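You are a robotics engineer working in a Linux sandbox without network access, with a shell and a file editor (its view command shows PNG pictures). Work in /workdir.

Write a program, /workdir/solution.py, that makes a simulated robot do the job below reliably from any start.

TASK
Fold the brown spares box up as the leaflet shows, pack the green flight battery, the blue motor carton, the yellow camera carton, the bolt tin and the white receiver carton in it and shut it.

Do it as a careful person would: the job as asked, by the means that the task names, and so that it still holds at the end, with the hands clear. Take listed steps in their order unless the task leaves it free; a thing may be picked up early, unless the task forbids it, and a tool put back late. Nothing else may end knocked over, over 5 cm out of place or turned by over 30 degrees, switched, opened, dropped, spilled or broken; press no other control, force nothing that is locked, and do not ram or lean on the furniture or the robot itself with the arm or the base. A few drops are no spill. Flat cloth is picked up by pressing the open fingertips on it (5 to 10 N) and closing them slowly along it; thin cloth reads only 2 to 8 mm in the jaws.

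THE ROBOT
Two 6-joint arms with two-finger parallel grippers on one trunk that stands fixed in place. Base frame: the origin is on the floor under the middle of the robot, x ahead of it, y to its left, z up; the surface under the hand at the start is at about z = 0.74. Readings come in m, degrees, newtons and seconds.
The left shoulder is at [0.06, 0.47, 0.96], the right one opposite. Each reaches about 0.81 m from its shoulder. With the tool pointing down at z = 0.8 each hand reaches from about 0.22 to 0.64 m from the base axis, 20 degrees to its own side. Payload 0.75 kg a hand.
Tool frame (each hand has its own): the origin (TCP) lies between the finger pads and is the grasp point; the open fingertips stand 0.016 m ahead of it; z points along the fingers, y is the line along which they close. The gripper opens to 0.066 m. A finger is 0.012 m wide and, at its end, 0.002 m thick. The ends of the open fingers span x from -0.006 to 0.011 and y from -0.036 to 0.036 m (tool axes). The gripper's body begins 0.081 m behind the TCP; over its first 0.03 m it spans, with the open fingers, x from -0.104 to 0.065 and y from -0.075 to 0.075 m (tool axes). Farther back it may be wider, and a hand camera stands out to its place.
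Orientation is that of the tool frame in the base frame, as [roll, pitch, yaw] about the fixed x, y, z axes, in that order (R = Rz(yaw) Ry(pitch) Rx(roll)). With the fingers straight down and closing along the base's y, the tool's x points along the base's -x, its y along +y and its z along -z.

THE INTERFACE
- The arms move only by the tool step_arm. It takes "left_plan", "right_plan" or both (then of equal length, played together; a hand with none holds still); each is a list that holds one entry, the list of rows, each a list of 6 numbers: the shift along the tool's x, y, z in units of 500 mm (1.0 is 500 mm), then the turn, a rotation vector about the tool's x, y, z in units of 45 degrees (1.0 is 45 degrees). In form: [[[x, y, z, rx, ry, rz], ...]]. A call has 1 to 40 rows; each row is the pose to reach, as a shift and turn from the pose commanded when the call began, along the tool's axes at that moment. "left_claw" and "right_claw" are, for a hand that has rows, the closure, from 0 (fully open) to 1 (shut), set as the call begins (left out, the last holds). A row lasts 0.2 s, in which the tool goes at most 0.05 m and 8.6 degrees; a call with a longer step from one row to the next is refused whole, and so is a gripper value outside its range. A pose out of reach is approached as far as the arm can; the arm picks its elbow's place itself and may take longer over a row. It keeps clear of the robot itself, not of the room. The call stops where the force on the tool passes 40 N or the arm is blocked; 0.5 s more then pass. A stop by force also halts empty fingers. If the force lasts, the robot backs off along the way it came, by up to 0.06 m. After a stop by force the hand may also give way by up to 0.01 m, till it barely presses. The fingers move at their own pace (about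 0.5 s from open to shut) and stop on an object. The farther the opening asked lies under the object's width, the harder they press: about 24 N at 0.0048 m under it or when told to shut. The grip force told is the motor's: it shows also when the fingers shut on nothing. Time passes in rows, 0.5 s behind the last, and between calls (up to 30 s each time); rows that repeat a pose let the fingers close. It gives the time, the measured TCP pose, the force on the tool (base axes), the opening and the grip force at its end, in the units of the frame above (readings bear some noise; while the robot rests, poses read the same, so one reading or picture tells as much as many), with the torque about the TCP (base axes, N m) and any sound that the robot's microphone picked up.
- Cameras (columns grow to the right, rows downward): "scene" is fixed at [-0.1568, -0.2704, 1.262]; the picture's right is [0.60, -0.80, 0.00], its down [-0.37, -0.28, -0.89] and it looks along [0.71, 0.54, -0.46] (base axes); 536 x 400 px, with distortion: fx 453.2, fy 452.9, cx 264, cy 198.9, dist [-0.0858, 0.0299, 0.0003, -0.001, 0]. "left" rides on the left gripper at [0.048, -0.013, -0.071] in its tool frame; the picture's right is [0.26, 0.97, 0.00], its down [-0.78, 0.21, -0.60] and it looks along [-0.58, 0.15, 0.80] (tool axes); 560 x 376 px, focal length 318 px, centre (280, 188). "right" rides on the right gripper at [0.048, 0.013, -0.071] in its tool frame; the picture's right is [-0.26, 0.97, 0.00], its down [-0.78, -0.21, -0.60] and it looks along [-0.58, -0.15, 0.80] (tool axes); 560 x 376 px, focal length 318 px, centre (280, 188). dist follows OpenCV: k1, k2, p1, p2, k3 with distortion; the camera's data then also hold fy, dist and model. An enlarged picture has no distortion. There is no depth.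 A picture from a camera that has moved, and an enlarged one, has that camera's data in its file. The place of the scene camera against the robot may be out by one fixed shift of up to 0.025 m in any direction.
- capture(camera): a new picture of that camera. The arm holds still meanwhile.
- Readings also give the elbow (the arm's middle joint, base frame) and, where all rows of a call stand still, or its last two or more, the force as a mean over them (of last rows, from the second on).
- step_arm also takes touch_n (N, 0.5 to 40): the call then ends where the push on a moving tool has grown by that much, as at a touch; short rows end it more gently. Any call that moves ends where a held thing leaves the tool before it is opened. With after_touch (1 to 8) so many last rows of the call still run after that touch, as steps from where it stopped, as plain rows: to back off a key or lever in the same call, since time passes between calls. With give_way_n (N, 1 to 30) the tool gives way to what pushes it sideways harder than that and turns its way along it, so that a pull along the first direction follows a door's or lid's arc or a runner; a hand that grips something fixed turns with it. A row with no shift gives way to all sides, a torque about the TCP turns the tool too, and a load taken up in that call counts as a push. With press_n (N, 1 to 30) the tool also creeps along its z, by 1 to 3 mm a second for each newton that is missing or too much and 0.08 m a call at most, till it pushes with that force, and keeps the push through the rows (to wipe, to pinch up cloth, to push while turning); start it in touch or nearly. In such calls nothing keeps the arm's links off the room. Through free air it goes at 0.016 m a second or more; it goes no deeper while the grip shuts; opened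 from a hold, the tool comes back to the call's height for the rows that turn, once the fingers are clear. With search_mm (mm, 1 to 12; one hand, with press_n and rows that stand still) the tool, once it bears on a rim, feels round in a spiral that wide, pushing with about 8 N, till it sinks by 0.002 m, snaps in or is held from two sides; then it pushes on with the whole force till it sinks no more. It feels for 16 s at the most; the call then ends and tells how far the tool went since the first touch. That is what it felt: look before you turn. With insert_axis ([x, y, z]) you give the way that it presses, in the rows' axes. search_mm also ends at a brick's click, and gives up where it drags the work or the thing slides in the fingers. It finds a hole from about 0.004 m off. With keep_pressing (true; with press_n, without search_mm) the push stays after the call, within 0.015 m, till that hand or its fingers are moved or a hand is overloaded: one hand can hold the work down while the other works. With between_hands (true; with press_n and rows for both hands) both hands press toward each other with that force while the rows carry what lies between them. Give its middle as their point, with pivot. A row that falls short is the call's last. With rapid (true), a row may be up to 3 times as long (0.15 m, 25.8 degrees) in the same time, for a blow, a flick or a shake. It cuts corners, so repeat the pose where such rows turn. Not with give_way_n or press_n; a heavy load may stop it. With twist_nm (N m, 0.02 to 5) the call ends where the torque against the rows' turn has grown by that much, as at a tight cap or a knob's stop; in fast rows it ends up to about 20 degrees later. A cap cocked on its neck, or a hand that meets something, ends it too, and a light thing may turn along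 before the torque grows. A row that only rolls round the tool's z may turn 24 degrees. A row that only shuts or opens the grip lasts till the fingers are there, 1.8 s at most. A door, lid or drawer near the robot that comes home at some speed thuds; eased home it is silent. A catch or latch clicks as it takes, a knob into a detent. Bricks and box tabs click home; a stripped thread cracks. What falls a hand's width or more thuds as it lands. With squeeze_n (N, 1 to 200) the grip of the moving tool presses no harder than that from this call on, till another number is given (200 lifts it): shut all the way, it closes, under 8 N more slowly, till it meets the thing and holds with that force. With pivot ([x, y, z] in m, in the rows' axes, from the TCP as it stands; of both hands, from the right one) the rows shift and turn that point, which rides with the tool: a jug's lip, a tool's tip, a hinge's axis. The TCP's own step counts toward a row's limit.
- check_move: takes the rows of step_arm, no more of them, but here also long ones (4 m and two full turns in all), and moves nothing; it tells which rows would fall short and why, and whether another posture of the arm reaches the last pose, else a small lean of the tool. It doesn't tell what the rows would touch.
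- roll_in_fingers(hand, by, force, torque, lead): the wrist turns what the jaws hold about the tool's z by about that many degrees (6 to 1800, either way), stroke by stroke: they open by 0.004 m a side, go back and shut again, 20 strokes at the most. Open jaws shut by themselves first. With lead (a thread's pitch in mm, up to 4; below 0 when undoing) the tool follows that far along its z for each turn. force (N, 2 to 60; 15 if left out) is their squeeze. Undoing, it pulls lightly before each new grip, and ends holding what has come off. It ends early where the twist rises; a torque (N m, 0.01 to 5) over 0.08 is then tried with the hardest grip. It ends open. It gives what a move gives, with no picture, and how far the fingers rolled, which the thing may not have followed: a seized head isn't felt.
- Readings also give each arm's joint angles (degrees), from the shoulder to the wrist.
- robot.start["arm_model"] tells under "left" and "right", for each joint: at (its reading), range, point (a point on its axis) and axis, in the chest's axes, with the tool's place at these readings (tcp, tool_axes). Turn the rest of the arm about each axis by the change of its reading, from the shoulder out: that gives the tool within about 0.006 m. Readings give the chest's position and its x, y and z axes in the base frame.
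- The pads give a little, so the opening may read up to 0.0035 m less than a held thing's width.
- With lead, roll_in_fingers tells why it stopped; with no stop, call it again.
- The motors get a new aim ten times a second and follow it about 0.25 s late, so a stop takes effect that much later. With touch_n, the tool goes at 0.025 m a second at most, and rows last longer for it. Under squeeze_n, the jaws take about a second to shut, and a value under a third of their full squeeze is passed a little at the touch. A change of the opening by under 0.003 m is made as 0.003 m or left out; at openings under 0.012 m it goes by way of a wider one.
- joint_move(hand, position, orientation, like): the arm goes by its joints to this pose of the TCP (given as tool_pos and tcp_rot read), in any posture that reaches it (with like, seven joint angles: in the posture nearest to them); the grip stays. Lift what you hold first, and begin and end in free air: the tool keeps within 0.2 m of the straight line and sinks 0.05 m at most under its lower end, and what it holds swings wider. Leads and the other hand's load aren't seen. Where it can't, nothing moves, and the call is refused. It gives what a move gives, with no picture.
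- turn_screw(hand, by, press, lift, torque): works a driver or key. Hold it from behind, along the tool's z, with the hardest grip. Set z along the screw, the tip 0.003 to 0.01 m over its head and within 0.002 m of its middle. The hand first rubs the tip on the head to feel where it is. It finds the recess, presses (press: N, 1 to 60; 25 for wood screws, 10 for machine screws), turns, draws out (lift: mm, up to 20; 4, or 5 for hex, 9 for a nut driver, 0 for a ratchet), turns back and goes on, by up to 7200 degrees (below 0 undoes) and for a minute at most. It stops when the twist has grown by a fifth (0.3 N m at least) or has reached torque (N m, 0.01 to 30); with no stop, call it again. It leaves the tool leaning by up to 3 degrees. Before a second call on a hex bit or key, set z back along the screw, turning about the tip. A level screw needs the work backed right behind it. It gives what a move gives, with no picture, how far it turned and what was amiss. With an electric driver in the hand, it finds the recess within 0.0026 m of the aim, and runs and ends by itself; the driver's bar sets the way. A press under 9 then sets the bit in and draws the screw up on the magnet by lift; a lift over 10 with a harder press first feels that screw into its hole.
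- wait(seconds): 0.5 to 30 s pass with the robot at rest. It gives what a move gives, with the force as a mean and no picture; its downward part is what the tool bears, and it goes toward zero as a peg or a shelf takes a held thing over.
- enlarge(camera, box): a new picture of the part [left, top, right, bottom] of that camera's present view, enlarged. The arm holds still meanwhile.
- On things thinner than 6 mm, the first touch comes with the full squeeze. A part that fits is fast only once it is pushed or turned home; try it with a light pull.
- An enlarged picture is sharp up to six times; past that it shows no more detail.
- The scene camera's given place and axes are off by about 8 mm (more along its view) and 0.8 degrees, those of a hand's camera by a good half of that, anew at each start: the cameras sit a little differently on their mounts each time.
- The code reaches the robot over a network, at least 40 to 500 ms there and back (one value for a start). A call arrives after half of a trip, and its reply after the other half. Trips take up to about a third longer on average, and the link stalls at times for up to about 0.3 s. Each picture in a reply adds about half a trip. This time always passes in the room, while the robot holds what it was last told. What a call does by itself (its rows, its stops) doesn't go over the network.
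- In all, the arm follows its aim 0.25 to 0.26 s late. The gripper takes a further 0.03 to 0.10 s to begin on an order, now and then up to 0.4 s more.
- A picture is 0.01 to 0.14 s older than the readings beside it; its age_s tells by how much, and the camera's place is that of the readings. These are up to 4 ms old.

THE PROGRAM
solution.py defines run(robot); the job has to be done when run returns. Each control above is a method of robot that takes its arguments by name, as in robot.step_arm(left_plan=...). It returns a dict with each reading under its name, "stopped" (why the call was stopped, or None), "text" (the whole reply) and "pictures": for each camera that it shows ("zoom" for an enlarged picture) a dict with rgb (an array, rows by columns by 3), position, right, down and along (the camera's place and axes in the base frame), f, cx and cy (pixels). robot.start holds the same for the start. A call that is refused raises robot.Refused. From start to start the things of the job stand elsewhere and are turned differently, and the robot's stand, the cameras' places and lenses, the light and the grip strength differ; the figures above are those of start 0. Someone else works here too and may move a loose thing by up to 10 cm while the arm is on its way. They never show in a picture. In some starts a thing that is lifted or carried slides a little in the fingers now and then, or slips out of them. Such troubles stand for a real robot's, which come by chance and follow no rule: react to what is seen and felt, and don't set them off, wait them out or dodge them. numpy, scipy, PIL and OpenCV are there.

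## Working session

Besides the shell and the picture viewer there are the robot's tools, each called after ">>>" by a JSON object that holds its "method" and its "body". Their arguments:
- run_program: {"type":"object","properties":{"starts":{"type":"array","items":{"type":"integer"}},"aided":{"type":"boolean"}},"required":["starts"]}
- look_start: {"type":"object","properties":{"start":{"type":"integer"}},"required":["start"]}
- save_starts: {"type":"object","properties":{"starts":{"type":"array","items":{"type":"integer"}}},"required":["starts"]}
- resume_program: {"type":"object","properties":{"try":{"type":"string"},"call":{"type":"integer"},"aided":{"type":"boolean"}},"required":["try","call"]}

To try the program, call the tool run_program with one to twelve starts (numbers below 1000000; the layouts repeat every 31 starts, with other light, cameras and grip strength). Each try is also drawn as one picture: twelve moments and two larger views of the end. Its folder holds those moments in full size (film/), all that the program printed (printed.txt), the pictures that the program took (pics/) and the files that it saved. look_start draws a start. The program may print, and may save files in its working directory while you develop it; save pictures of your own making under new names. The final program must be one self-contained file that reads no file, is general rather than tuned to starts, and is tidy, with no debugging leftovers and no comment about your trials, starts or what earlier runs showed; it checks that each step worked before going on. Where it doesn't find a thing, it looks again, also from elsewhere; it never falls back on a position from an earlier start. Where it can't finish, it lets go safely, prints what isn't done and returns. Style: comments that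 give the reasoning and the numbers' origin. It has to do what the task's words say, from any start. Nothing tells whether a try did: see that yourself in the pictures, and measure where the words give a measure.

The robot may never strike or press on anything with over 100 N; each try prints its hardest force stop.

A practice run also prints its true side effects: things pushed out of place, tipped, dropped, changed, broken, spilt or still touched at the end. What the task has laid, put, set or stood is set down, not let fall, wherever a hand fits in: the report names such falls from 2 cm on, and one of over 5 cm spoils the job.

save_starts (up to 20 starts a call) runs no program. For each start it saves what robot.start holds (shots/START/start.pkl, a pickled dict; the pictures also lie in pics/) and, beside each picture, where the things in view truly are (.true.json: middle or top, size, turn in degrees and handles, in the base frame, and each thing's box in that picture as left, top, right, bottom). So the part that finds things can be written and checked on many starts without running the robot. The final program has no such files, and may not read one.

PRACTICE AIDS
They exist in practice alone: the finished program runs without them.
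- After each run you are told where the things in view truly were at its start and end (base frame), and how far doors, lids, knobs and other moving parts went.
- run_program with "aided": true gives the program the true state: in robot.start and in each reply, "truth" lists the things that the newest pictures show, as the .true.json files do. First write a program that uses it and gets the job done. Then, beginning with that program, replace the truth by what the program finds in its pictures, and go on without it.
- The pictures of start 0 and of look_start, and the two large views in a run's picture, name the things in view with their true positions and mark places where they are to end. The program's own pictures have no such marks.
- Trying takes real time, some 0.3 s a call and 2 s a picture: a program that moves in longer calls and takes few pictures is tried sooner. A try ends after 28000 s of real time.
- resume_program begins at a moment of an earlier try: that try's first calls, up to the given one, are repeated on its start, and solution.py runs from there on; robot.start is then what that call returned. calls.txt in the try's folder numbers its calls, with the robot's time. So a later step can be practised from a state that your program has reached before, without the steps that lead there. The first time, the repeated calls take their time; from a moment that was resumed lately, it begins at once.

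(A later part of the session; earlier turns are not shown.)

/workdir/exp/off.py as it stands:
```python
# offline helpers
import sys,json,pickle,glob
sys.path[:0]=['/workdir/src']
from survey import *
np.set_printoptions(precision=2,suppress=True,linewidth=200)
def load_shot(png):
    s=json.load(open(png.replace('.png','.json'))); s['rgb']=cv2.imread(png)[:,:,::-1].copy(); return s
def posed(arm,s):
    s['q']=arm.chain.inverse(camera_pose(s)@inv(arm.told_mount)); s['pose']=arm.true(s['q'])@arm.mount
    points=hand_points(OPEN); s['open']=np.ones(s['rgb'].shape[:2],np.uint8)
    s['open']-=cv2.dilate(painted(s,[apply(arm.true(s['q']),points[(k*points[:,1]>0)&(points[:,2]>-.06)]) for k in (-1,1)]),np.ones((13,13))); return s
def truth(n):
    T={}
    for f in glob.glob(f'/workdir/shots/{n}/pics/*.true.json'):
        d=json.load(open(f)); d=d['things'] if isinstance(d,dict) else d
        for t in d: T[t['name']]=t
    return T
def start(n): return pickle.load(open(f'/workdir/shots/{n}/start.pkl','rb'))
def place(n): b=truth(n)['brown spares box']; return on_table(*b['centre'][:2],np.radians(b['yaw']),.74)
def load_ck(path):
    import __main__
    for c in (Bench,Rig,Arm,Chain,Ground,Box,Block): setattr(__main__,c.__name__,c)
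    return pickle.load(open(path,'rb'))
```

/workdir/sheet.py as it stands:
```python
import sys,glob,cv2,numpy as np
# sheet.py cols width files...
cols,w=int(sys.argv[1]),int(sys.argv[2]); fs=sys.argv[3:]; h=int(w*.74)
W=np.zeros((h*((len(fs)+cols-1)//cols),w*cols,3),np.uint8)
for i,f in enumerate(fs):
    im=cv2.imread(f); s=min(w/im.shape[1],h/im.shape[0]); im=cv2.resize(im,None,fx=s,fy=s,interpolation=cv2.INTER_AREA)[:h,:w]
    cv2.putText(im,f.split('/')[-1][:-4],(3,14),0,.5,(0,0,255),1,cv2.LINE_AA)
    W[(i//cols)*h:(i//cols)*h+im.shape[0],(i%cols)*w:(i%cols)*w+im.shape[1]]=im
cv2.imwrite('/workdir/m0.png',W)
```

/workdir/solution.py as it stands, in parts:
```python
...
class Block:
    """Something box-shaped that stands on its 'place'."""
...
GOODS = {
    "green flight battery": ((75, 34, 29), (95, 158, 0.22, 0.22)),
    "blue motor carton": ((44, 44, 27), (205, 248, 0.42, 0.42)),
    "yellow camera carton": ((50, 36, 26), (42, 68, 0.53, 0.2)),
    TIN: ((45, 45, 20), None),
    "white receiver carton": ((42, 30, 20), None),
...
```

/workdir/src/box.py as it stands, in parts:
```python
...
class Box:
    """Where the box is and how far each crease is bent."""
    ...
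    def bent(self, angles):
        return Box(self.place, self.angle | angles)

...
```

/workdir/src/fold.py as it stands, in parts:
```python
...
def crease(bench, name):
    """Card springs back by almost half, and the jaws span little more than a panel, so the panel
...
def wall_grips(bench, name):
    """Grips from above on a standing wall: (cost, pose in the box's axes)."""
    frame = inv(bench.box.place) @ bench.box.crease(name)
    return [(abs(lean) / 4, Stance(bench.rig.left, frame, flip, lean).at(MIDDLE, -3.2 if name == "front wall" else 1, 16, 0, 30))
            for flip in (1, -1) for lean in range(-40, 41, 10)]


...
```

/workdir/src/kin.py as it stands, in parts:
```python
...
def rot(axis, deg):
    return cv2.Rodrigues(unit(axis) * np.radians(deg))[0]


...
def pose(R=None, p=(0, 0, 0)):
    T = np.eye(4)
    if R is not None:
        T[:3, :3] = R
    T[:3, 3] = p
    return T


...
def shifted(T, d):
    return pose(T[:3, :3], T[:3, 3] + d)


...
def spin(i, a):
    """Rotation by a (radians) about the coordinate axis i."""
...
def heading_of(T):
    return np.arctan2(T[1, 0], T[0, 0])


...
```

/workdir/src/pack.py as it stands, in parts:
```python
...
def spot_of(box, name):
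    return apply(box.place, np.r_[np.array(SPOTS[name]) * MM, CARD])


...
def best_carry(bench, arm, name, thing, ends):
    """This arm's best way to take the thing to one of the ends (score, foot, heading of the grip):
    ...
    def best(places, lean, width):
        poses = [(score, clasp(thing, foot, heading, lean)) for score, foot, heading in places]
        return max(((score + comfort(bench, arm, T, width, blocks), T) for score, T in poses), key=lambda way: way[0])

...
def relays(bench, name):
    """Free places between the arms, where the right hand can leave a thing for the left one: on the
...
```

```bash
cd /workdir
for s in 0 4 10; do echo "== $s"; W=170 ./lg 092 $s | sed -n '/^CK 6/,$p'; done; for s in 6 12 13 22; do echo "== $s"; W=150 ./lg 092 $s | tail -n 16; done
```

```text
== 0
CK 6 858 1727s
 869 1759s fit 1.00*4 e -0,1,0.3 @419,435,177 BW 3/3 L -0/0?
 880 1798s fit 1.00*4 e -0,1,-0.3 @417,441,178 BW 4/5 L -1/-1?
 891 1837s fit 1.01*4 e 0,2,0.1 @414,443,178 BW 8/9 L 1/1?
 902 1875s fit 1.02*4 e 0,2,-0.6 @415,443,178 BW 27/27 L 2/2
CK l902 902 1875s
FW=90 IW=97 LFE=90 LLW=90 L=85 LF=91 RFE=90 RLW=88 WT=82
 932 1939s fit 0.99*4 e 0,1,0.3 @414,432,178 BW 86/87 L 86/85
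CK l932 932 1939s
FW=90 IW=97 LFE=90 LLW=90 L=86 LF=91 RFE=90 RLW=88 WT=82
 940 1965s fit 0.99*4 e 0,1,0.3 @414,432,178 BW 86/87 L 87/86
CK l940 940 1965s
FW=90 IW=97 LFE=90 LLW=90 L=86 LF=91 RFE=90 RLW=88 WT=82
 948 1990s fit 0.98*4 e 0,3,0.3 @414,429,178 BW 90/87 L 84/86
GAVE UP could not shut the lid
BW=87 FW=90 IW=97 LLW=90 LS=89 L=86 LF=91 RBE=89 RLW=88 RS=89 WT=82
== 4
CK 6 827 1487s
 838 1518s fit 1.15*4 e -1,0,-0.1 @415,447,177 BW 5/5 L -3/-2?
 849 1556s fit 1.10*4 e -1,1,0.1 @413,448,177 BW 19/19 L -1/-0?
CK l849 849 1556s
FW=90 IW=98 LFE=90 LLW=88 L=86 LF=91 RFE=90 RLW=88 WT=82
 880 1618s fit 0.98*4 e -0,-1,0.1 @414,443,177 BW 85/87 L 88/86
CK l880 880 1618s
FW=90 IW=98 LFE=90 LLW=88 L=87 LF=91 RFE=90 RLW=88 WT=82
 888 1643s fit 0.98*4 e -1,-1,0.2 @415,443,178 BW 85/87 L 89/87
CK l888 888 1643s
FW=90 IW=98 LFE=90 LLW=88 L=87 LF=91 RFE=90 RLW=88 WT=82
 896 1668s fit 0.98*4 e -1,-1,0.1 @415,443,177 BW 85/87 L 89/87
CK l896 896 1668s
FW=90 IW=98 LFE=90 LLW=88 L=87 LF=91 RFE=90 RLW=88 WT=82
 904 1694s fit 0.98*4 e -1,-1,0.0 @416,443,177 BW 85/87 L 89/87
CK l904 904 1694s
FW=90 IW=98 LFE=90 LLW=88 L=87 LF=91 RFE=90 RLW=88 WT=82
 912 1718s fit 0.97*4 e -1,-1,-0.1 @418,443,177 BW 85/87 L 89/87
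GAVE UP could not shut the lid
BW=87 FW=90 IW=98 LLW=88 LS=89 L=87 LF=91 RBE=89 RLW=88 RS=89 WT=82
== 10
CK 6 894 1630s
 905 1661s fit 1.10*4 e -1,1,0.2 @414,419,178 BW 21/21 L -2/-1?
CK l905 905 1661s
FW=90 IW=97 LFE=90 LLW=88 L=85 LF=91 RFE=90 RLW=88 WT=82
 936 1724s fit 1.00*4 e -0,2,0.1 @414,411,177 BW 88/87 L 84/85
CK l936 936 1724s
FW=90 IW=97 LFE=90 LLW=88 L=87 LF=91 RFE=90 RLW=88 WT=82
 944 1749s fit 0.99*4 e -1,3,-0.0 @415,410,177 BW 89/87 L 85/87
CK l944 944 1749s
FW=90 IW=97 LFE=90 LLW=88 L=87 LF=91 RFE=90 RLW=88 WT=82
 952 1774s fit 0.99*4 e -1,2,0.0 @415,411,177 BW 88/87 L 86/87
CK l952 952 1774s
FW=90 IW=97 LFE=90 LLW=88 L=87 LF=91 RFE=90 RLW=88 WT=82
 960 1797s fit 1.01*4 e -1,3,-0.1 @416,410,177 BW 89/87 L 85/87
CK l960 960 1797s
FW=90 IW=97 LFE=90 LLW=88 L=87 LF=91 RFE=90 RLW=88 WT=82
 968 1821s fit 0.97*4 e -1,3,-0.1 @418,410,177 BW 89/87 L 86/87
CK l968 968 1821s
FW=90 IW=97 LFE=90 LLW=88 L=87 LF=91 RFE=90 RLW=88 WT=82
 976 1845s fit 0.98*4 e -1,3,-0.1 @419,411,177 BW 88/87 L 85/87
GAVE UP could not shut the lid
BW=87 FW=90 IW=97 LLW=88 LS=89 L=87 RBE=89 RFE=90 RLW=88 RS=89 WT=82
== 6
cal 5.55 [-3.6 7.3 1.3]
cal inf [ 36. -202. 0.]
cal inf [-9. 23. 0.]
GAVE UP the flat box was not found
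FAILED Traceback (most recent call last):
 File "solution.py", line 2153, in run
 try: f(robot)
 ~^^^^^^^
 File "solution.py", line 2182, in run
 def run(robot): play_steps(begin(robot))
 ~~~~~~~~~~^^^^^^^^^^^^^^
 File "solution.py", line 2180, in play_steps
 leave(bench); bench.rig.call('wait',seconds=10); snap(bench.rig,'end',bench.box.place[:3,3]+[0,0,.04]); say(angles())
 ^^^^^^^^^^^^^^^
AttributeError: 'NoneType' object has no attribute 'place'

== 12
rolled True FW=90 IW=99 LFE=90 LS=89 RFE=90 WT=80
 393 752s fit 1.43 e 1,-4,-0.5 @419,250,179 FW 93/90? WT 91/80
IW=99 RFE=90 RS=89 WT=80
CK 3 393 752s
 397 757s fit 0.96 e -0,-1,-0.2 @420,247,179 LS 90/89 LBE -7/-8
 404 780s fit 0.88*6 e 0,-4,-0.2 @421,251,179 LS 89/89 LBE 65/89
 408 789s fit 0.89 e -0,-5,-0.3 @421,251,179 LS 89/89? LBE 66/89
 415 809s fit 0.82*6 e 0,-5,-0.4 @421,251,179 LS 90/89 LBE 66/93
 419 818s fit 0.89 e -0,-5,-0.3 @421,251,179 LS 89/89? LBE 66/93
 426 838s fit 0.84*6 e -0,-5,-0.4 @422,251,179 LS 90/89 LBE 65/95
 430 849s fit 0.89 e -0,-5,-0.3 @421,252,179 LS 89/89? LBE 66/95
 437 868s fit 0.82*6 e -1,-5,-0.5 @422,251,179 LS 90/89 LBE 64/97
GAVE UP could not turn the left back ear in
 WITHDRAW left None
 WITHDRAW right None
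FW=90 IW=99 LFE=90 RFE=90 WT=80
== 13
 WITHDRAW left Trouble('it is no longer where it was')
 663 1217s spot white 1.00 e [ 0.1 -0.3 0. ] 1 @[359. -1. 750.]
 hover 0.37 [ 0. -12.]
 PRINT pack the white receiver carton: it is no longer where it was
 WITHDRAW left Trouble('it is no longer where it was')
 670 1228s spot white 1.00 e [ 0.1 -0.3 0. ] 1 @[359. -1. 750.]
 hover 0.40 [ 4. 20.]
 PRINT pack the white receiver carton: it is no longer where it was
 WITHDRAW left Trouble('it is no longer where it was')
 677 1240s spot white 0.99 e [ 0.1 -0.3 0. ] 1 @[359. -1. 750.]
 hover 0.40 [ 6. 20.]
 PRINT pack the white receiver carton: it is no longer where it was
 WITHDRAW left Trouble('it is no longer where it was')
GAVE UP could not pack the white receiver carton
 WITHDRAW left None
FW=90 IW=97 LFE=90 LS=89 RFE=90 RS=89 WT=82
== 22
 899 1802s spot white 0.97 e [ 0.8 -2.1 0. ] 0 @[363. -24. 750.]
 hover 0.86 [ 0. -2.]
 912 1834s carried receiver False in box [ 8. 373. 10.] yaw 6
 914 1842s spot white 0.96 e [ 0.8 -2.1 0. ] 0 @[364. -23. 750.]
 hover 0.92 [ 0. -2.]
 928 1875s carried receiver False in box [ 7. 372. 10.] yaw 6
 930 1883s spot white 0.97 e [ 0.8 -2. 0. ] 0 @[365. -22. 750.]
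 hover 0.92 [ 0. -2.]
 943 1915s carried receiver False in box [ 7. 373. 10.] yaw 6
 945 1923s spot white 0.99 e [ 0.8 -1. 0. ] 0 @[365. -23. 750.]
 hover 0.92 [ 0. -2.]
 958 1955s carried receiver False in box [ 8. 373. 10.] yaw 6
GAVE UP could not pack the white receiver carton
 WITHDRAW left None
 WITHDRAW right None
FW=90 IW=97 LFE=90 LS=89 RFE=90 WT=83
```

```bash
cd /workdir; for s in 10 4; do W=200 ./dt 092 $s | sed -n '/^CK l/,$p' | grep -E "go|close_lid|fit" | sed 's/[LR][FB]E=[-0-9]* //g; s/[LR]S=[0-9]* //g; s/FW=90 //; s/WT=8. //' | sed -n '20,34p'; echo; done;  W=200 ./dt 092 8 | sed -n '/^CK l/,$p' | grep -E "go|close_lid|fit" | sed 's/[LR][FB]E=[-0-9]* //g; s/[LR]S=[0-9]* //g; s/FW=90 //; s/WT=8. //' | tail -n 8; grep carried runs/092_start10/log.txt | grep True; python3 sheet.py 2 600 runs/092_start10/s_*end.png runs/092_start8/s_*end.png
```

```text
 396 704s l go [-0.8 -93.1 22.5] [-0.9 -59.2 25.2] w=34.0 g=1 F=[5. -3. 8.] | FW=89 IW=42 WT=96 @421,328,2,179
 397 706s l go [-1.3 -93. 15.1] [-1.5 -63.1 15.1] w=29.9 g=1 F=[6. -0. 6.] | IW=55 WT=97 @421,328,2,179
 398 707s l go [-2.5 -92.9 8.2] [-2.5 -65.1 6.9] w=27.9 g=5 F=[9. -4. 11.] | FW=89 IW=61 WT=97 @421,328,1,179
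 399 708s l go [-2.5 -92. 8.4] [-2.5 -74.7 8.4] w=17.3 g=28 F=[-5. -0. -0.] | FW=89 IW=92 WT=77 @421,328,1,179
 400 710s l go [-2.9 -92.7 8.2] [-2.9 -84.5 9.] w=8.2 g=28 F=[-11. 1. -2.] | IW=109 L=-2 LF=4 WT=71 @421,327,8,179
 401 712s l go [-2.6 -92.3 8.] [-2.6 -83.8 7.4] w=8.5 g=29 F=[9. -3. 10.] | IW=103 WT=77 @421,328,1,179
 402 713s l go [1.9 -94.5 3.7] [1.8 -81.9 3.7] w=12.6 g=0 F=[-10. 2. -7.] | IW=99 @421,328,2,179
 404 716s l go [0.8 -102.9 91.2] [0.6 -73.3 91.3] w=29.6 g=0 F=[1. 1. -8.] | IW=99 @421,328,2,179
 408 724s fit 1.21 e -0,1,-0.2 @415,331,179 FW 90/90? WT 54/80
 412 730s fit 1.00 e -0,-0,-0.1 @415,333,179 LS 89/89 LBE -5/-6?
 414 742s l go [-76.5 55.5 34.6] [-76.5 55.5 34.6] w=0.0 g=24 F=[0. 1. 2.] | IW=99 @422,328,2,179
 415 746s l go [-60.9 102. 86.5] [-60.9 102. 86.5] w=0.0 g=24 F=[0. 0. -7.] | @422,328,2,179
 419 751s fit 0.96 e -2,0,-0.3 @418,332,179 LS 89/89 LBE 86/91
 423 756s fit 0.94 e -3,1,-0.4 @419,331,179 RS 89/89 RBE -7/-7
 425 768s l go [72.9 55.3 35.8] [72.9 55.3 35.8] w=0.0 g=25 F=[7. -4. 2.] | IW=99 @421,328,2,179

 372 663s l go [-2.8 -92.5 8.1] [-2.4 -64.5 6.7] w=28.1 g=5 F=[5. -3. 13.] | IW=60 WT=98 @410,368,1,-179
 373 665s l go [-1.3 -92.2 7.8] [-1.3 -76.3 7.8] w=15.9 g=21 F=[-6. -3. 2.] | FW=89 IW=96 WT=75 @410,368,1,-180
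 374 666s l go [-2.3 -92.1 8.3] [-2.1 -83.6 9.2] w=8.6 g=19 F=[2. 1. 1.] | IW=108 L=-2 LF=4 WT=72 @410,367,8,-179
 375 668s l go [-2.5 -92.1 7.9] [-2.5 -83.2 7.3] w=8.9 g=19 F=[12. -2. 13.] | IW=101 WT=79 @409,368,1,-179
 376 670s l go [-0.8 -93.7 4.5] [-0.6 -81. 4.5] w=12.7 g=0 F=[-9. 1. -5.] | IW=100 WT=79 @409,368,2,-179
 378 674s l go [-1.8 -102.1 90.2] [-1.5 -72.4 90.1] w=29.7 g=0 F=[-0. 0. -8.] | IW=100 WT=79 @409,368,2,-179
 383 682s fit 0.99 e -0,2,-0.5 @417,366,180 FW 87/90? WT 94/79
 387 689s fit 1.00 e -1,1,-0.5 @417,367,180 LS 89/89 LBE -8/-9
 389 701s l go [-77.1 55.4 36.2] [-77.1 55.4 36.2] w=0.0 g=26 F=[-11. 4. -3.] | IW=100 @409,368,2,-179
 390 705s l go [-60.6 104.5 87.1] [-60.6 104.5 87.1] w=0.0 g=25 F=[-0. 1. -7.] | @409,368,2,-179
 394 710s fit 0.98 e -1,-0,-0.8 @418,369,180 LS 90/89 LBE 88/89
 398 716s fit 0.98 e -1,1,-0.7 @417,367,180 RS 89/89 RBE -6/-6
 400 728s l go [75.8 55.5 37.] [75.8 55.5 37.] w=0.0 g=26 F=[7. -3. 3.] | @409,368,2,-179
 401 732s l go [60.5 102.3 86.8] [60.5 102.3 86.8] w=0.0 g=25 F=[-0. 1. -7.] | @409,368,2,-179
 405 740s fit 0.99 e -0,1,-0.7 @417,367,180 RS 90/89 RBE 86/88

 867 1953s l go [-1.3 -116.9 57.] [-1.2 -51.3 53.6] w=65.7 g=0 F=[-0. 1. 5.] | IW=96 LLW=90 L=93 LF=87 @420,425,1,178
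 868 1956s l close_lid [0.3 -117.9 178.2] [-0.1 -52.3 174.7] w=65.7 g=0 F=[1. -0. -6.] | IW=96 LLW=90 L=93 LF=87 RLW=89 @420,425,1,178
 872 1966s fit 0.82*12 e 1,2,-0.2 @418,427,178 BW 87/88 L 85/93
 874 1998s l go [-0. -105.7 69.7] [0.1 -40.1 66.1] w=65.7 g=0 F=[-2. -0. 5.] | IW=96 LLW=90 L=93 LF=87 @420,425,1,178
 875 2000s l go [0.3 -105.8 63.7] [0.4 -40.2 60.2] w=65.7 g=0 F=[-2. 0. 4.] | IW=96 LLW=90 L=93 LF=87 @420,425,1,178
 876 2001s l go [-0.1 -105.4 57.2] [0.2 -39.8 53.7] w=65.7 g=0 F=[-2. 0. 4.] | IW=96 LLW=90 L=93 LF=87 @420,425,1,178
 877 2004s l close_lid [0.6 -105.6 177.1] [0.6 -40. 173.6] w=65.7 g=0 F=[1. 1. -7.] | IW=96 LLW=90 L=93 LF=87 RLW=89 @420,425,1,178
 881 2014s fit 0.80*12 e 5,-2,-90.1 @414,430,88 BW 90/88 L 97/93
  715 1256s carried motor True in box [-49. -29.  25.] yaw 13
  758 1349s carried camera True in box [ 2. 40. 16.] yaw 2
  812 1458s carried flight True in box [ 28. -37.  17.] yaw 0
  849 1539s carried tin True in box [56. 30. 13.] yaw 10
  888 1619s carried receiver True in box [-57.  40.  13.] yaw 0
```

View /workdir/m0.png

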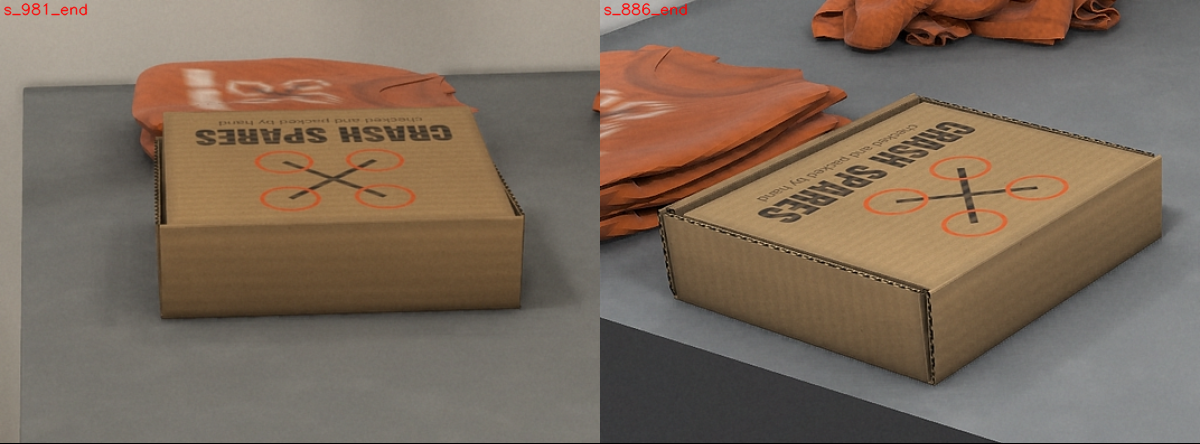

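```bash
cd /workdir; for s in 10 0 3; do W=200 ./dt 092 $s | sed -n '/^CK l[0-9]/,$p' | grep -E "go|close_lid|fit" | sed 's/[LR][FB]E=[-0-9]* //g; s/[LR]S=[0-9]* //g; s/FW=90 //; s/WT=8. //; s/IW=9. //' | sed -n '20,33p'; echo; done; grep -h "carried.*True" runs/092_start{0,4,3,9,2}/log.txt | awk '{printf "%s %s%s%s%s y%s; ", $4,$8,$9,$10,$11,$NF} NR%5==0{print ""}'
```

```text
 926 1703s l go [-2.2 -79.7 60.5] [-2.3 -52.4 83.4] w=35.7 g=0 F=[7. 3. 2.] | LLW=87 L=82 LF=96 RLW=87 @418,406,1,177
 927 1705s l go [-1.8 -80.4 59.4] [-1.9 -54.1 79.7] w=33.3 g=1 F=[-9. -6. -4.] | LLW=88 L=83 LF=92 RLW=88 @418,406,1,177
 928 1706s l go [-1.6 -84. 58.4] [-1.8 -54.5 73.] w=33.0 g=0 F=[-9. -4. -4.] | LLW=88 L=86 LF=91 @418,406,1,177
 929 1709s l go [-1.9 -89.3 61.5] [-2.1 -52. 69.2] w=38.1 g=1 F=[-6. -3. 4.] | LLW=88 L=87 LF=91 @418,406,1,177
 930 1711s l go [-1.5 -109.9 71.2] [-1.9 -44. 68.3] w=66.0 g=0 F=[-7. 2. 2.] | LLW=88 L=83 LF=95 RLW=88 @419,408,1,177
 931 1712s l go [-1.7 -109.9 70.5] [-1.7 -43.9 67.3] w=66.0 g=0 F=[6. 4. 27.] | LLW=88 L=84 LF=95 RLW=88 @420,409,1,177
 932 1715s l close_lid [0.5 -113.9 181.] [0.1 -48. 177.5] w=66.0 g=0 F=[-0. 0. -7.] | LLW=88 L=85 LF=91 RLW=88 @420,409,1,177
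 936 1724s fit 1.00*4 e -0,2,0.1 @414,411,177 BW 88/87 L 84/85
 938 1736s l go [0.7 -105. 70.9] [0.8 -39.1 67.5] w=66.0 g=0 F=[1. 1. 15.] | LLW=88 L=87 LF=91 RLW=88 @420,409,1,177
 939 1737s l go [-0.2 -104.9 70.5] [0.2 -39. 67.1] w=66.0 g=0 F=[8. 1. 27.] | LLW=88 L=87 LF=91 RLW=88 @421,409,1,177
 940 1740s l close_lid [1.2 -104.1 180.8] [1.1 -38.2 177.3] w=66.0 g=0 F=[-1. -0. -6.] | LLW=88 L=87 LF=91 RLW=88 @421,409,1,177
 944 1749s fit 0.99*4 e -1,3,-0.0 @415,410,177 BW 89/87 L 85/87
 946 1761s l go [0.5 -103.7 71.1] [0.1 -37.8 67.7] w=66.0 g=0 F=[2. -0. 14.] | LLW=88 L=87 LF=91 RLW=88 @421,409,1,177
 947 1762s l go [-1. -104.2 70.3] [-0.2 -38.3 67.] w=66.0 g=0 F=[5. 1. 30.] | LLW=88 L=87 LF=91 RLW=88 @421,409,1,177

 923 1918s l go [0.5 -79.3 63.2] [0.4 -53. 85.2] w=34.3 g=0 F=[6. 2. 4.] | LLW=90 L=81 LF=93 RLW=88 @412,429,1,178
 924 1920s l go [-0.4 -80.7 61.9] [-0.5 -53.7 82.6] w=34.0 g=0 F=[-9. -6. -4.] | LLW=90 L=82 LF=92 RLW=88 @412,428,1,178
 925 1922s l go [-1.2 -85.4 61.2] [-1.3 -55. 76.3] w=34.0 g=0 F=[-10. -6. -3.] | LLW=90 L=84 LF=92 RLW=88 @412,428,1,178
 926 1924s l go [-1.8 -91.3 62.9] [-2.1 -53.7 70.6] w=38.4 g=0 F=[-8. -3. 2.] | LLW=90 L=86 LF=91 @412,428,1,178
 927 1927s l go [-0.9 -113.5 73.3] [-1.2 -47.6 70.3] w=66.0 g=0 F=[-9. -1. 2.] | LLW=90 L=83 LF=95 RLW=88 @413,429,1,178
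 928 1929s l close_lid [2. -117.3 191.2] [1.4 -51.4 187.6] w=66.0 g=0 F=[-0. 0. -6.] | LLW=90 L=85 LF=91 RLW=88 @413,429,1,178
 932 1939s fit 0.99*4 e 0,1,0.3 @414,432,178 BW 86/87 L 86/85
 934 1951s l go [0.4 -105.3 72.6] [0.2 -39.4 69.3] w=66.0 g=0 F=[1. -0. 13.] | LLW=90 L=86 LF=91 RLW=88 @413,429,1,178
 935 1952s l go [-0.3 -105.6 72.2] [-0.1 -39.7 68.8] w=66.0 g=0 F=[6. -0. 28.] | LLW=90 L=86 LF=91 RLW=88 @413,429,1,178
 936 1955s l close_lid [1.2 -106.2 183.] [1. -40.3 179.4] w=66.0 g=0 F=[-0. 0. -8.] | LLW=90 L=86 LF=91 RLW=88 @413,429,1,178
 940 1965s fit 0.99*4 e 0,1,0.3 @414,432,178 BW 86/87 L 87/86
 942 1977s l go [0.1 -104.8 72.6] [0. -38.9 69.3] w=66.0 g=0 F=[-3. 1. 12.] | LLW=90 L=86 LF=91 RLW=88 @413,429,1,178
 943 1978s l go [-0.4 -104.8 72.1] [-0.2 -38.9 68.8] w=66.0 g=0 F=[5. 1. 25.] | LLW=90 L=86 LF=91 RLW=88 @413,429,1,178
 944 1981s l close_lid [1. -106.6 183.3] [0.2 -40.7 179.6] w=66.0 g=0 F=[-1. -1. -8.] | LLW=90 L=86 LF=91 RLW=88 @413,429,1,178

 838 1720s l go [-0.5 -79.8 63.3] [-0.3 -52.1 86.5] w=36.2 g=1 F=[9. 3. 3.] | LLW=87 L=81 LF=97 RLW=88 @422,380,1,174
 839 1722s l go [-1.1 -82.7 62.7] [-0.9 -55.8 83.3] w=33.9 g=2 F=[-11. -6. -5.] | LLW=88 L=82 LF=92 RLW=88 @422,379,1,174
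 840 1724s l go [-2.4 -85.2 61.9] [-2.3 -55.5 76.6] w=33.1 g=1 F=[-8. -4. -3.] | LLW=88 L=84 LF=92 RLW=88 @422,379,1,174
 841 1726s l go [-2.5 -91.2 62.2] [-2.2 -53.7 69.7] w=38.3 g=0 F=[-10. -3. -3.] | LLW=88 L=87 LF=91 RLW=88 @422,379,1,174
 842 1729s l go [-2.2 -116. 72.4] [-2. -50. 68.9] w=66.1 g=0 F=[-11. -1. -3.] | LLW=88 L=87 LF=91 RLW=88 @422,379,1,174
 843 1730s l go [-2.3 -117.5 64.5] [-2.1 -51.4 61.] w=66.1 g=0 F=[-3. 1. 6.] | LLW=88 L=90 LF=89 RLW=88 @422,379,1,174
 844 1731s l go [-2.2 -117.7 58.5] [-1.9 -51.7 55.] w=66.1 g=0 F=[-3. 1. 6.] | LLW=88 L=92 LF=88 RLW=88 @422,379,1,174
 845 1734s l close_lid [0.6 -118.8 178.1] [1.3 -52.8 174.5] w=66.1 g=0 F=[1. 1. -7.] | LLW=88 L=92 LF=88 RLW=88 @422,379,1,174
 849 1744s fit 0.97*4 e -1,-1,-0.5 @421,381,174 BW 87/88 L 90/92

motor [-45.-29.16.]yaw y0; camera [-1.37.16.]yaw y0; flight [32.-34.17.] y0; tin [53.31.13.]yaw y5; receiver [-58.40.13.]yaw y0; 
motor [-47.-32.16.]yaw y1; camera [2.37.16.] y0; flight [36.-36.17.] y1; tin [56.29.13.]yaw y-5; receiver [-57.41.13.]yaw y0; 
motor [-43.-28.16.]yaw y0; camera [-3.38.16.]yaw y0; flight [27.-34.17.] y0; tin [52.33.13.]yaw y12; receiver [-55.38.13.]yaw y0; 
motor [-46.-29.16.]yaw y0; camera [-0.37.16.]yaw y0; flight [26.-36.17.] y0; tin [54.30.13.]yaw y23; receiver [-57.39.13.]yaw y0; 
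motor [-48.-28.16.]yaw y0; camera [-1.38.16.]yaw y1; flight [25.-34.17.] y0; tin [55.31.13.]yaw y-25; receiver [-58.40.13.]yaw y-1; 
```

```bash
cd /workdir; cat > exp/rfshow.py <<'EOF'
import sys,pickle,cv2,numpy as np
ims=[]
for f in sys.argv[2:]:
    d=pickle.load(open(f,'rb'))
    for i in map(int,sys.argv[1]):
        im=cv2.imdecode(np.frombuffer(d['shots'][i]['png'],np.uint8),1); cv2.putText(im,f[5:],(4,14),0,.45,(0,0,255)); ims.append(im)
n=3 if len(ims)%3==0 else 2
while len(ims)%n: ims.append(ims[0]*0)
cv2.imwrite('m0.png',np.vstack([np.hstack(ims[i:i+n]) for i in range(0,len(ims),n)]))
EOF
python3 exp/rfshow.py 0 runs/092_start0/rf_0902.pkl runs/092_start4/rf_0849.pkl runs/092_start10/rf_0905.pkl runs/092_start0/rf_0869.pkl runs/092_start4/rf_0838.pkl runs/092_start3/$(ls runs/092_start3 | grep rf_ | tail -n 2 | head -n 1);  W=200 ./dt 092 0 | sed -n '/^CK 6/,/^CK l/p' | grep -E "lift|take" | sed 's/[LR][FB]E=[-0-9]* //g; s/[LR]S=[0-9]* //g; s/FW=90 //; s/WT=8. //; s/IW=9. //' | head
```

```text
 best take the flap 20
 860 1734s l take_panel [-0.1 296.4 22.4] [-0. 342.1 17.7] w=45.9 g=0 F=[-2. 4. 3.] | LLW=90 LF=67 RLW=88 @419,424,1,177
 861 1736s l grip<take_panel [-0. 318.5 18.9] [-0. 320.5 18.7] w=2.0 g=25 F=[7. -7. 7.] | LLW=90 LF=83 RLW=88 @419,426,1,177
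 best take the flap 20
 871 1773s l take_panel [-0.7 295.2 31.4] [-0.7 341. 28.6] w=45.9 g=0 F=[-1. 2. 3.] | BW=3 LLW=90 LF=67 RLW=88 @417,433,1,177
 872 1775s l grip<take_panel [-0.9 317. 28.5] [-0.9 319. 28.4] w=2.0 g=24 F=[1. 1. 4.] | BW=3 LLW=90 LF=83 RLW=88 @417,434,1,177
 best take the flap 20
 882 1812s l take_panel [1.2 295.5 35.8] [1.7 341.3 33.9] w=45.9 g=0 F=[-3. 2. 4.] | BW=5 LLW=90 LF=67 RLW=88 @415,439,1,178
 883 1814s l grip<take_panel [1.2 317. 33.1] [1.2 319. 33.1] w=2.0 g=24 F=[-2. 2. 4.] | BW=4 LLW=90 LF=83 RLW=88 @415,440,1,178
 best take the flap 20
```

View /workdir/m0.png

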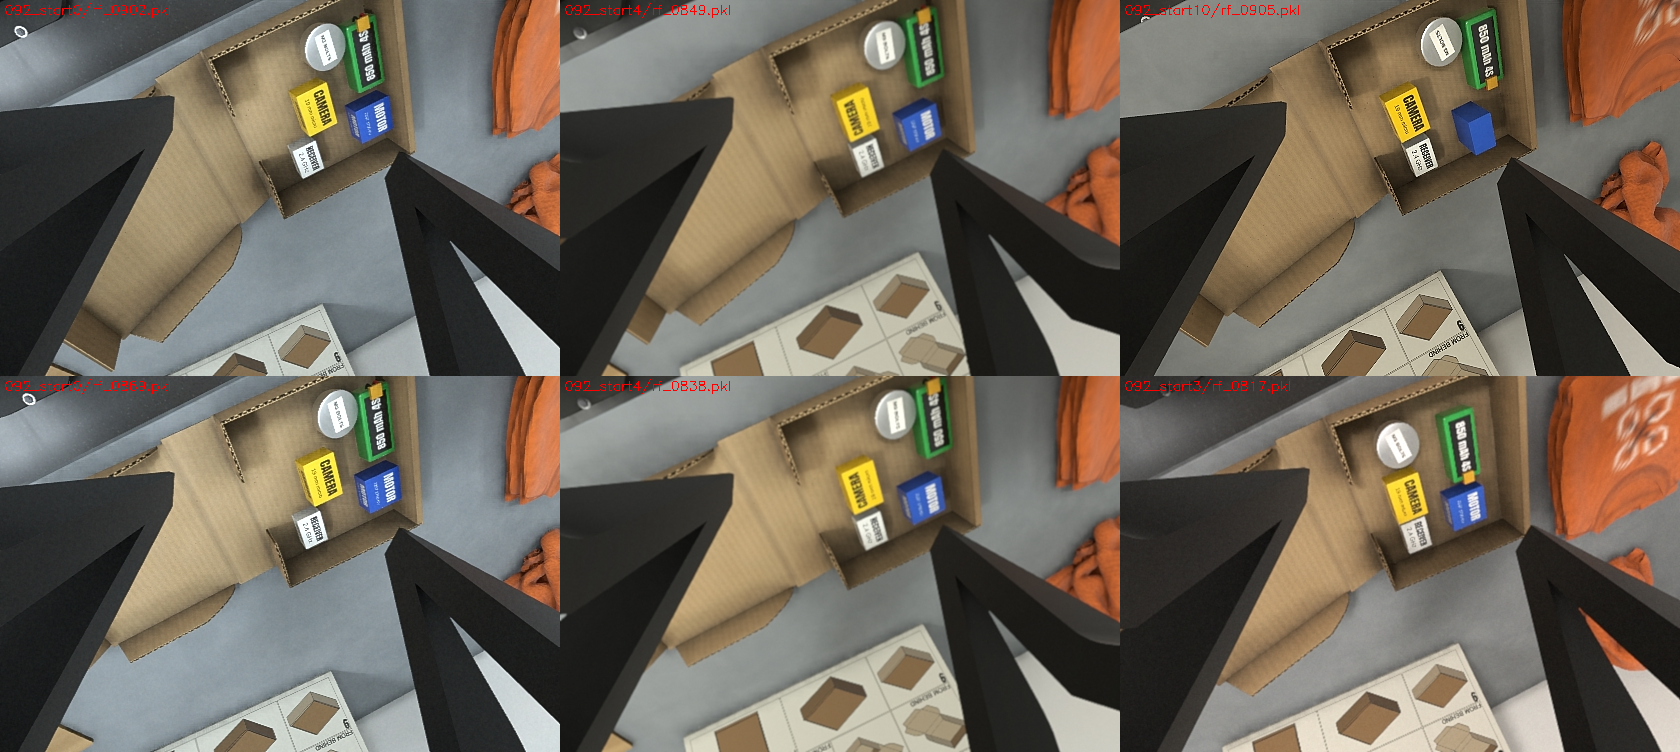

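```bash
cd /workdir; for r in 090:1 090:5 090:28 090:16 092:0 092:4 092:10 092:3 092:9 092:2 092:8 092:11; do run=${r%:*}; s=${r#*:}; echo "$r $(W=170 ./lg $run $s | sed -n '/^CK 6/,/^CK l/p' | grep fit | sed 's/.*@//' | tr '\n' ';')"; W=200 ./dt $run $s | sed -n '/^CK 6/,/^CK l/p' | grep -E "grip<take" | head -n 1 | sed 's/[LR][FB]E=[-0-9]* //g; s/[LR]S=[0-9]* //g; s/FW=90 //; s/WT=8. //; s/IW=9. //'; done; grep -n "def raise_back" -A32 src_old2/*.py | cut -d- -f3- | head -n 50
```

```text
090:1 413,428,178 BW 23/21 L -3/-1?;
 857 1631s l grip<take_panel [-6.1 317.3 18.9] [-6.2 319.2 18.7] w=1.9 g=33 F=[-3. 4. 11.] | LLW=86 LF=83 RLW=84 @406,431,1,178
090:5 406,442,176 BW 23/22 L -2/-1?;
 939 1756s l grip<take_panel [0.4 319.5 20.] [0.4 321.3 19.8] w=1.9 g=33 F=[-1. 1. 10.] | LLW=81 LF=82 RLW=82 @411,438,1,176
090:28 411,436,174 BW 22/23 L -0/-1?;
 912 1738s l grip<take_panel [2.8 319.2 18.9] [2.8 321.1 18.7] w=1.9 g=33 F=[-4. 4. 10.] | LLW=81 LF=83 RLW=81 @405,441,1,175
090:16 408,384,174 BW 20/20 L -1/-1?;
 850 1563s l grip<take_panel [2.2 315.9 17.7] [2.2 317.7 17.5] w=1.8 g=33 F=[3. -5. 7.] | LLW=83 LF=83 RLW=83 @411,379,1,173
092:0 419,435,177 BW 3/3 L -0/0?;417,441,178 BW 4/5 L -1/-1?;414,443,178 BW 8/9 L 1/1?;415,443,178 BW 27/27 L 2/2;
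 861 1736s l grip<take_panel [-0. 318.5 18.9] [-0. 320.5 18.7] w=2.0 g=25 F=[7. -7. 7.] | LLW=90 LF=83 RLW=88 @419,426,1,177
092:4 415,447,177 BW 5/5 L -3/-2?;413,448,177 BW 19/19 L -1/-0?;
 830 1495s l grip<take_panel [0.9 319. 19.3] [0.9 320.9 19.1] w=1.9 g=33 F=[3. -3. 9.] | LLW=88 LF=82 RLW=87 @407,443,1,178
092:10 414,419,178 BW 21/21 L -2/-1?;
 897 1638s l grip<take_panel [-2.5 317.5 16.9] [-2.5 319.5 16.7] w=2.0 g=33 F=[1. -2. 8.] | LLW=86 LF=83 RLW=87 @422,418,1,177
092:3 422,390,174 BW 23/23 L -1/-1;
 809 1652s l grip<take_panel [3. 316.4 18.4] [3.1 318.3 18.1] w=2.0 g=21 F=[8. -8. 6.] | LLW=87 LF=82 RLW=88 @423,391,1,174
092:9 422,473,177 BW -1/0 L 2/-0?;420,475,178 BW 21/22 L 0/-1?;
 832 1608s l grip<take_panel [-1.1 317. 18.5] [-1.2 319.2 18.2] w=2.2 g=22 F=[5. -5. 7.] | LLW=89 LF=82 RLW=88 @413,429,1,178
092:2 426,421,176 BW 21/22 L -1/-1?;
 845 1619s l grip<take_panel [-2.5 318.2 19.4] [-2.5 320.2 19.2] w=2.0 g=28 F=[-0. 0. 10.] | LLW=88 LF=82 RLW=87 @428,420,1,176
092:8 421,439,178 BW 23/23 L -1/-1?;
 832 1866s l grip<take_panel [-0.7 316.5 18.3] [-0.7 318.2 18.1] w=1.7 g=33 F=[-1. 0. 7.] | LLW=90 LF=83 RLW=89 @423,436,1,178
092:11 417,442,177 BW 17/17 L -2/-1?;
 819 1915s l grip<take_panel [-1.7 318. 19.9] [-1.7 319.8 19.7] w=1.8 g=33 F=[1. -1. 9.] | LLW=90 LF=83 RLW=90 @411,442,1,177
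```

```bash
cd /workdir; grep -rn "def raise_back" --include=*.py . | head -3; f=$(grep -rln "def raise_back" --include=*.py runs | tail -n 1); sed -n '/def raise_back/,/^def [a-z]*(/p' $f | head -n 40; W=170 ./lg 092 9 | sed -n '/^CK 6/,/^CK l/p';  W=200 ./dt 092 9 | sed -n '/^CK 6/,/^CK l/p' | cut -c1-150; python3 exp/rfshow.py 01 runs/092_start0/rf_0869.pkl
```

```text
./runs/060_start6/solution.py:983:def raise_back(rig, arm, box):
./runs/059_start6/solution.py:983:def raise_back(rig, arm, box):
./runs/061_start6/solution.py:983:def raise_back(rig, arm, box):
def raise_back(rig, arm, box):
    """Tip the box over its back hinge while the table holds the lid."""
    pivot, axis = box.crease("back wall")[:3, 3], box.place[:3, 0]

    def poses(flip, lean):
        st = Stance(arm, box.crease("front wall"), flip, lean)
        held = st.at(0, -3.2, 16, 0, 30)
        return [st.at(0, -3.2, 75, 0, 30)] + [shifted(hinge(pivot, axis, -a) @ held, Z * 3 * MM * min(a, 1)) for a in range(0, 91, 10)]

    score, *way = max((ease(arm, poses(f, a)) - abs(a) / 5, f, a) for f in (1, -1) for a in range(-40, 41, 10))
    above, *turn = poses(*way)
    rig.swing(arm, arm.solve(above), width=30 * MM)
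    rig.move(arm, turn[0], step=0.015, rest=0)
    rig.grip(arm, 0, rows=4, squeeze_n=200)
    note(rig, arm, f"held {score:.0f} {way}")
    for part in (turn[1:4], turn[4:7], turn[7:]):
        rig.move(arm, *part, step=0.02)
        note(rig, arm, "up")
    snap(rig, 'up', box.place[:3, 3] + [0, -.1, .05], 130)
    rig.move(arm, *turn[-2::-1], step=0.02)
    note(rig, arm, "down")
    rig.grip(arm, 30 * MM, rows=1, squeeze_n=200)
    rig.move(arm, above, step=0.02, rest=0)


# ---------------------------------------------------------------- packing

def hand_points(width):
    """Points on the hand's skin (tool axes), about 7 mm apart on the fingers."""
    points = []
    for d in range(0, 85, 7):
        inner, outer = width / MM / 2 + 0.095 * d, width / MM / 2 + min(1.3 + 0.43 * d, 30)
        xs = np.linspace(max(-1.4 - 0.35 * d, -28), 8.6 + 0.2 * d, 2 + d // 14)
        points += [(x, k * y, 16 - d) for x in xs for y in (inner, outer) for k in (-1, 1)]
    for xs, half, z in (((-22, 0, 22), 77, -74), ((48, 65), 35, -62), ((-104, -80, -55), 25, -94)):  # rail, cameras
        points += [(x, y, z - dz) for x in xs for y in np.linspace(-half, half, 9) for dz in (0, 30)]
    return np.array(points) * MM


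class Block:
CK 6 829 1599s
 PRINT shut the lid: row 18 (left hand): the held thing left the tool; the commanded pose is now the measu
 WITHDRAW left Slipped('row 18 (left hand): the held thing left the tool; the commanded pose is now the measured one')
 840 1625s fit 1.08*12 e 0,-1,0.4 @422,473,177 BW -1/0 L 2/-0?
 851 1686s fit 1.08*4 e -0,0,-0.3 @420,475,178 BW 21/22 L 0/-1?
CK l851 851 1686s
CK 6 829 1599s
 best take the flap 20
 830 1604s l swing<travel [-1.3 299.7 73.6] [-1.6 345.3 69.] w=45.8 g=0 F=[10. -11. 1.] | LBE=89 LLW=89 LS=89 LF=66 RBE=87 RLW=88 @413,426,1,178
 831 1606s l take_panel [-0.4 295.1 22.2] [-0.4 340.6 17.3] w=45.8 g=0 F=[-1. 1. 4.] | LBE=89 LLW=89 LS=89 LF=66 RBE=87 RLW=88 @413,426,1,178
 832 1608s l grip<take_panel [-1.1 317. 18.5] [-1.2 319.2 18.2] w=2.2 g=22 F=[5. -5. 7.] | LBE=89 LLW=89 LS=89 LF=82 RBE=87 RLW=88 @413,429,1,178
 STOP 833 row 18 (left hand): the held thing left the tool; the commanded pose is now the
 PRINT shut the lid: row 18 (left hand): the held thing left the tool; the commanded pose is now the measu
 WITHDRAW left Slipped('row 18 (left hand): the held thing left the tool; the commanded pose is now the measured one')
 840 1625s fit 1.08*12 e 0,-1,0.4 @422,473,177 BW -1/0 L 2/-0?
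 best take the flap 20
 841 1660s l swing<travel [-0.7 298.2 71.3] [-1. 344. 66.7] w=46.0 g=0 F=[4. -3. 2.] | LBE=88 LLW=89 LS=89 LF=66 RBE=86 RLW=88 @415,475,1,178
 842 1662s l take_panel [-2.4 293.7 21.5] [-2.7 339.4 16.9] w=46.0 g=0 F=[-1. 1. 4.] | LBE=88 LLW=89 LS=89 LF=66 RBE=86 RLW=88 @415,475,1,178
 843 1664s l grip<take_panel [-3.8 317.3 18.8] [-3.8 319.5 18.6] w=2.2 g=22 F=[-2. 1. 11.] | LBE=88 LLW=89 LS=89 LF=82 RBE=86 RLW=88 @414,479,1,178
 851 1686s fit 1.08*4 e -0,0,-0.3 @420,475,178 BW 21/22 L 0/-1?
CK l851 851 1686s
```

```bash
cd /workdir/exp; cat > o18.py <<'EOF'
from off import *
from main import *
import time
def hinge(point,axis,a): R=rot(axis,a); return pose(R,point-R@point)
for f in sorted(glob.glob('/workdir/runs/09[02]_start*/ck_5.pkl')):
    b=load_ck(f)['bench']; box=b.box=Box(b.box.place,b.box.angle); arm=b.rig.left
    pivot,axis=box.crease("back wall")[:3,3],box.place[:3,0]
    out=[]
    for top in (70,80,90):
        def poses(G): return [shifted(box.place@G,Z*.06)]+[hinge(pivot,axis,-a)@box.place@G for a in np.linspace(0,top,8)]
        try: G,s=b.best(arm,[(c,poses(G),G) for c,G in wall_grips(b,'front wall')],'x',.03); out.append(round(s))
        except Trouble: out.append(None)
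    res=[]
    for bw in (0,15,25):
        b.box=box.bent({'back wall':bw}); b.vacated=[]; r=[]
        name=min(GOODS,key=lambda n:b.goods[n].place[0,3]); thing=b.goods[name]
        inside=[(0,spot_of(b.box,name),heading_of(b.box.place)+t) for t in (0,np.pi)]
        direct=best_carry(b,arm,name,thing,inside)[0]
        feet=relays(b,name)
        on=[best_carry(b,arm,name,Block(pose(spin(2,np.pi/2),foot),thing.size),inside)[0] for foot in feet[:5]]
        res.append(f"{direct:.0f}/{max(on,default=-999):.0f}")
    print(f[14:-9],box.place[:2,3],out,res,flush=True)
EOF
timeout 550 python3 o18.py
```

```text
090_start1 [0.41 0.42] [17, 10, 1] ['-28/-1', '-28/-1', '-28/-1']
090_start16 [0.41 0.38] [17, 11, 2] ['-189/-1', '-189/-1', '-189/-1']
090_start22 [0.41 0.34] [13, 7, -2] ['-189/-2', '-189/-3', '-189/-3']
090_start28 [0.41 0.43] [20, 15, 6] ['-196/-8', '-196/-8', '-196/-8']
090_start5 [0.41 0.44] [20, 13, 8] ['-26/-1', '-26/-1', '-26/-1']
092_start0 [0.42 0.43] [19, 13, 4] ['-13/-1', '-13/-1', '-13/-1']
092_start10 [0.42 0.42] [19, 13, 4] ['-26/-1', '-26/-1', '-26/-1']
092_start11 [0.42 0.44] [19, 13, 4] ['-22/-1', '-22/-1', '-22/-1']
092_start13 [0.42 0.42] [20, 13, 5] ['-189/-1', '-189/-1', '-189/-1']
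092_start2 [0.43 0.42] [19, 14, 4] ['-35/-1', '-35/-1', '-35/-1']
092_start22 [0.41 0.34] [13, 7, -2] ['-189/-2', '-189/-3', '-189/-2']
092_start3 [0.42 0.39] [17, 12, 3] ['-189/-1', '-189/-1', '-189/-1']
092_start4 [0.42 0.44] [18, 12, 3] ['-3/-1', '-3/-1', '-3/-1']
092_start8 [0.42 0.44] [20, 14, 5] ['-24/-1', '-24/-1', '-24/-1']
092_start9 [0.42 0.42] [17, 11, 2] ['-12/-1', '-12/-1', '-12/-1']
```

```bash
cd /workdir; W=150 ./lg 092 10 | sed -n '/^CK 5/,/^CK 6/p' | head -n 24; grep -h "STOP\|TXT\|PRINT" runs/092_start*/log.txt | grep -v "click, click" | cut -c1-130 | sed 's/[0-9]\+/N/g' | sort | uniq -c | sort -rn | head -n 20; grep -c STOP runs/092_start*/detail.txt; tail -n 5 runs/092_start10/printed.txt
```

```text
CK 5 650 1131s
 652 1138s spot blue 0.95 e [-0.4 0.3 0. ] 1 @[ 343. -177. 759.]
 hover 0.93 [ 0. -2.]
 667 1173s carried motor False in box [ 35. 420. 13.] yaw 3
 670 1182s spot blue 0.95 e [1.8 0.1 0. ] 0 @[366. -2. 753.]
 hover 0.93 [ 0. -2.]
 PRINT pack the blue motor carton: row 7 (left hand): the held thing left the tool; the commanded pose is 
 WITHDRAW left Slipped('row 7 (left hand): the held thing left the tool; the commanded pose is now the measured one')
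 683 1202s spot blue 0.62 e [ 0.7 -1. 3. ] 18 @[458. 125. 765.]
 683 1202s spot blue 0.94 e [ 1.7 -0. 3. ] -9 @[458. 125. 765.]
 683 1202s spot blue 0.94 e [ 1.7 -0. 3. ] -9 @[458. 125. 765.]
 685 1206s spot blue 0.61 e [ 5.7 -6. 3. ] -42 @[458. 125. 765.]
 685 1206s spot blue 0.73 e [0.7 1. 3. ] -9 @[458. 125. 765.]
 685 1206s spot blue 0.73 e [0.7 1. 3. ] -9 @[458. 125. 765.]
 hover 0.87 [0. 0.]
 PRINT pack the blue motor carton: row 4 (left hand): the held thing left the tool; the commanded pose is 
 WITHDRAW left Slipped('row 4 (left hand): the held thing left the tool; the commanded pose is now the measured one')
 697 1225s spot blue 0.62 e [ 1.6 -1.1 3. ] 15 @[461. 120. 765.]
 697 1225s spot blue 0.95 e [ 1.6 -0.1 3. ] 42 @[461. 120. 765.]
 697 1225s spot blue 0.95 e [ 1.6 -0.1 3. ] 42 @[461. 120. 765.]
 699 1230s spot blue 0.62 e [ 6.6 -5.1 3. ] 12 @[461. 120. 765.]
 699 1230s spot blue 0.74 e [-0.4 0.9 3. ] 42 @[461. 120. 765.]
 699 1230s spot blue 0.74 e [-0.4 0.9 3. ] 42 @[461. 120. 765.]
 hover 0.89 [-2. -2.]
      8   PRINT pack the white receiver carton: it is no longer where it was
      3   PRINT pack the blue motor carton: stopped in row N (left hand): the held thing left the tool; the commanded pose is 
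      2    STOP N stopped in row N (left hand): the force on the tool passed its limit at N N (the readings
      1   PRINT shut the lid: stopped in row N (left hand): the held thing left the tool; the commanded pose is now the measu
      1   PRINT shut the lid: stopped in row N (left hand): the force on the tool passed its limit at N N (the readings are f
      1   PRINT pack the green flight battery: stopped in row N (left hand): the held thing left the tool; the commanded pose 
      1   PRINT pack the green flight battery: it is no longer where it was
      1   PRINT pack the blue motor carton: it is no longer where it was
      1   PRINT fold the left side up: stopped in row N (left hand): the force on the tool passed its limit at N N (the readi
runs/092_start0/detail.txt:3
runs/092_start10/detail.txt:2
runs/092_start11/detail.txt:3
runs/092_start12/detail.txt:2
runs/092_start13/detail.txt:2
runs/092_start2/detail.txt:2
runs/092_start22/detail.txt:3
runs/092_start3/detail.txt:1
runs/092_start4/detail.txt:3
runs/092_start6/detail.txt:0
runs/092_start8/detail.txt:2
runs/092_start9/detail.txt:3
```

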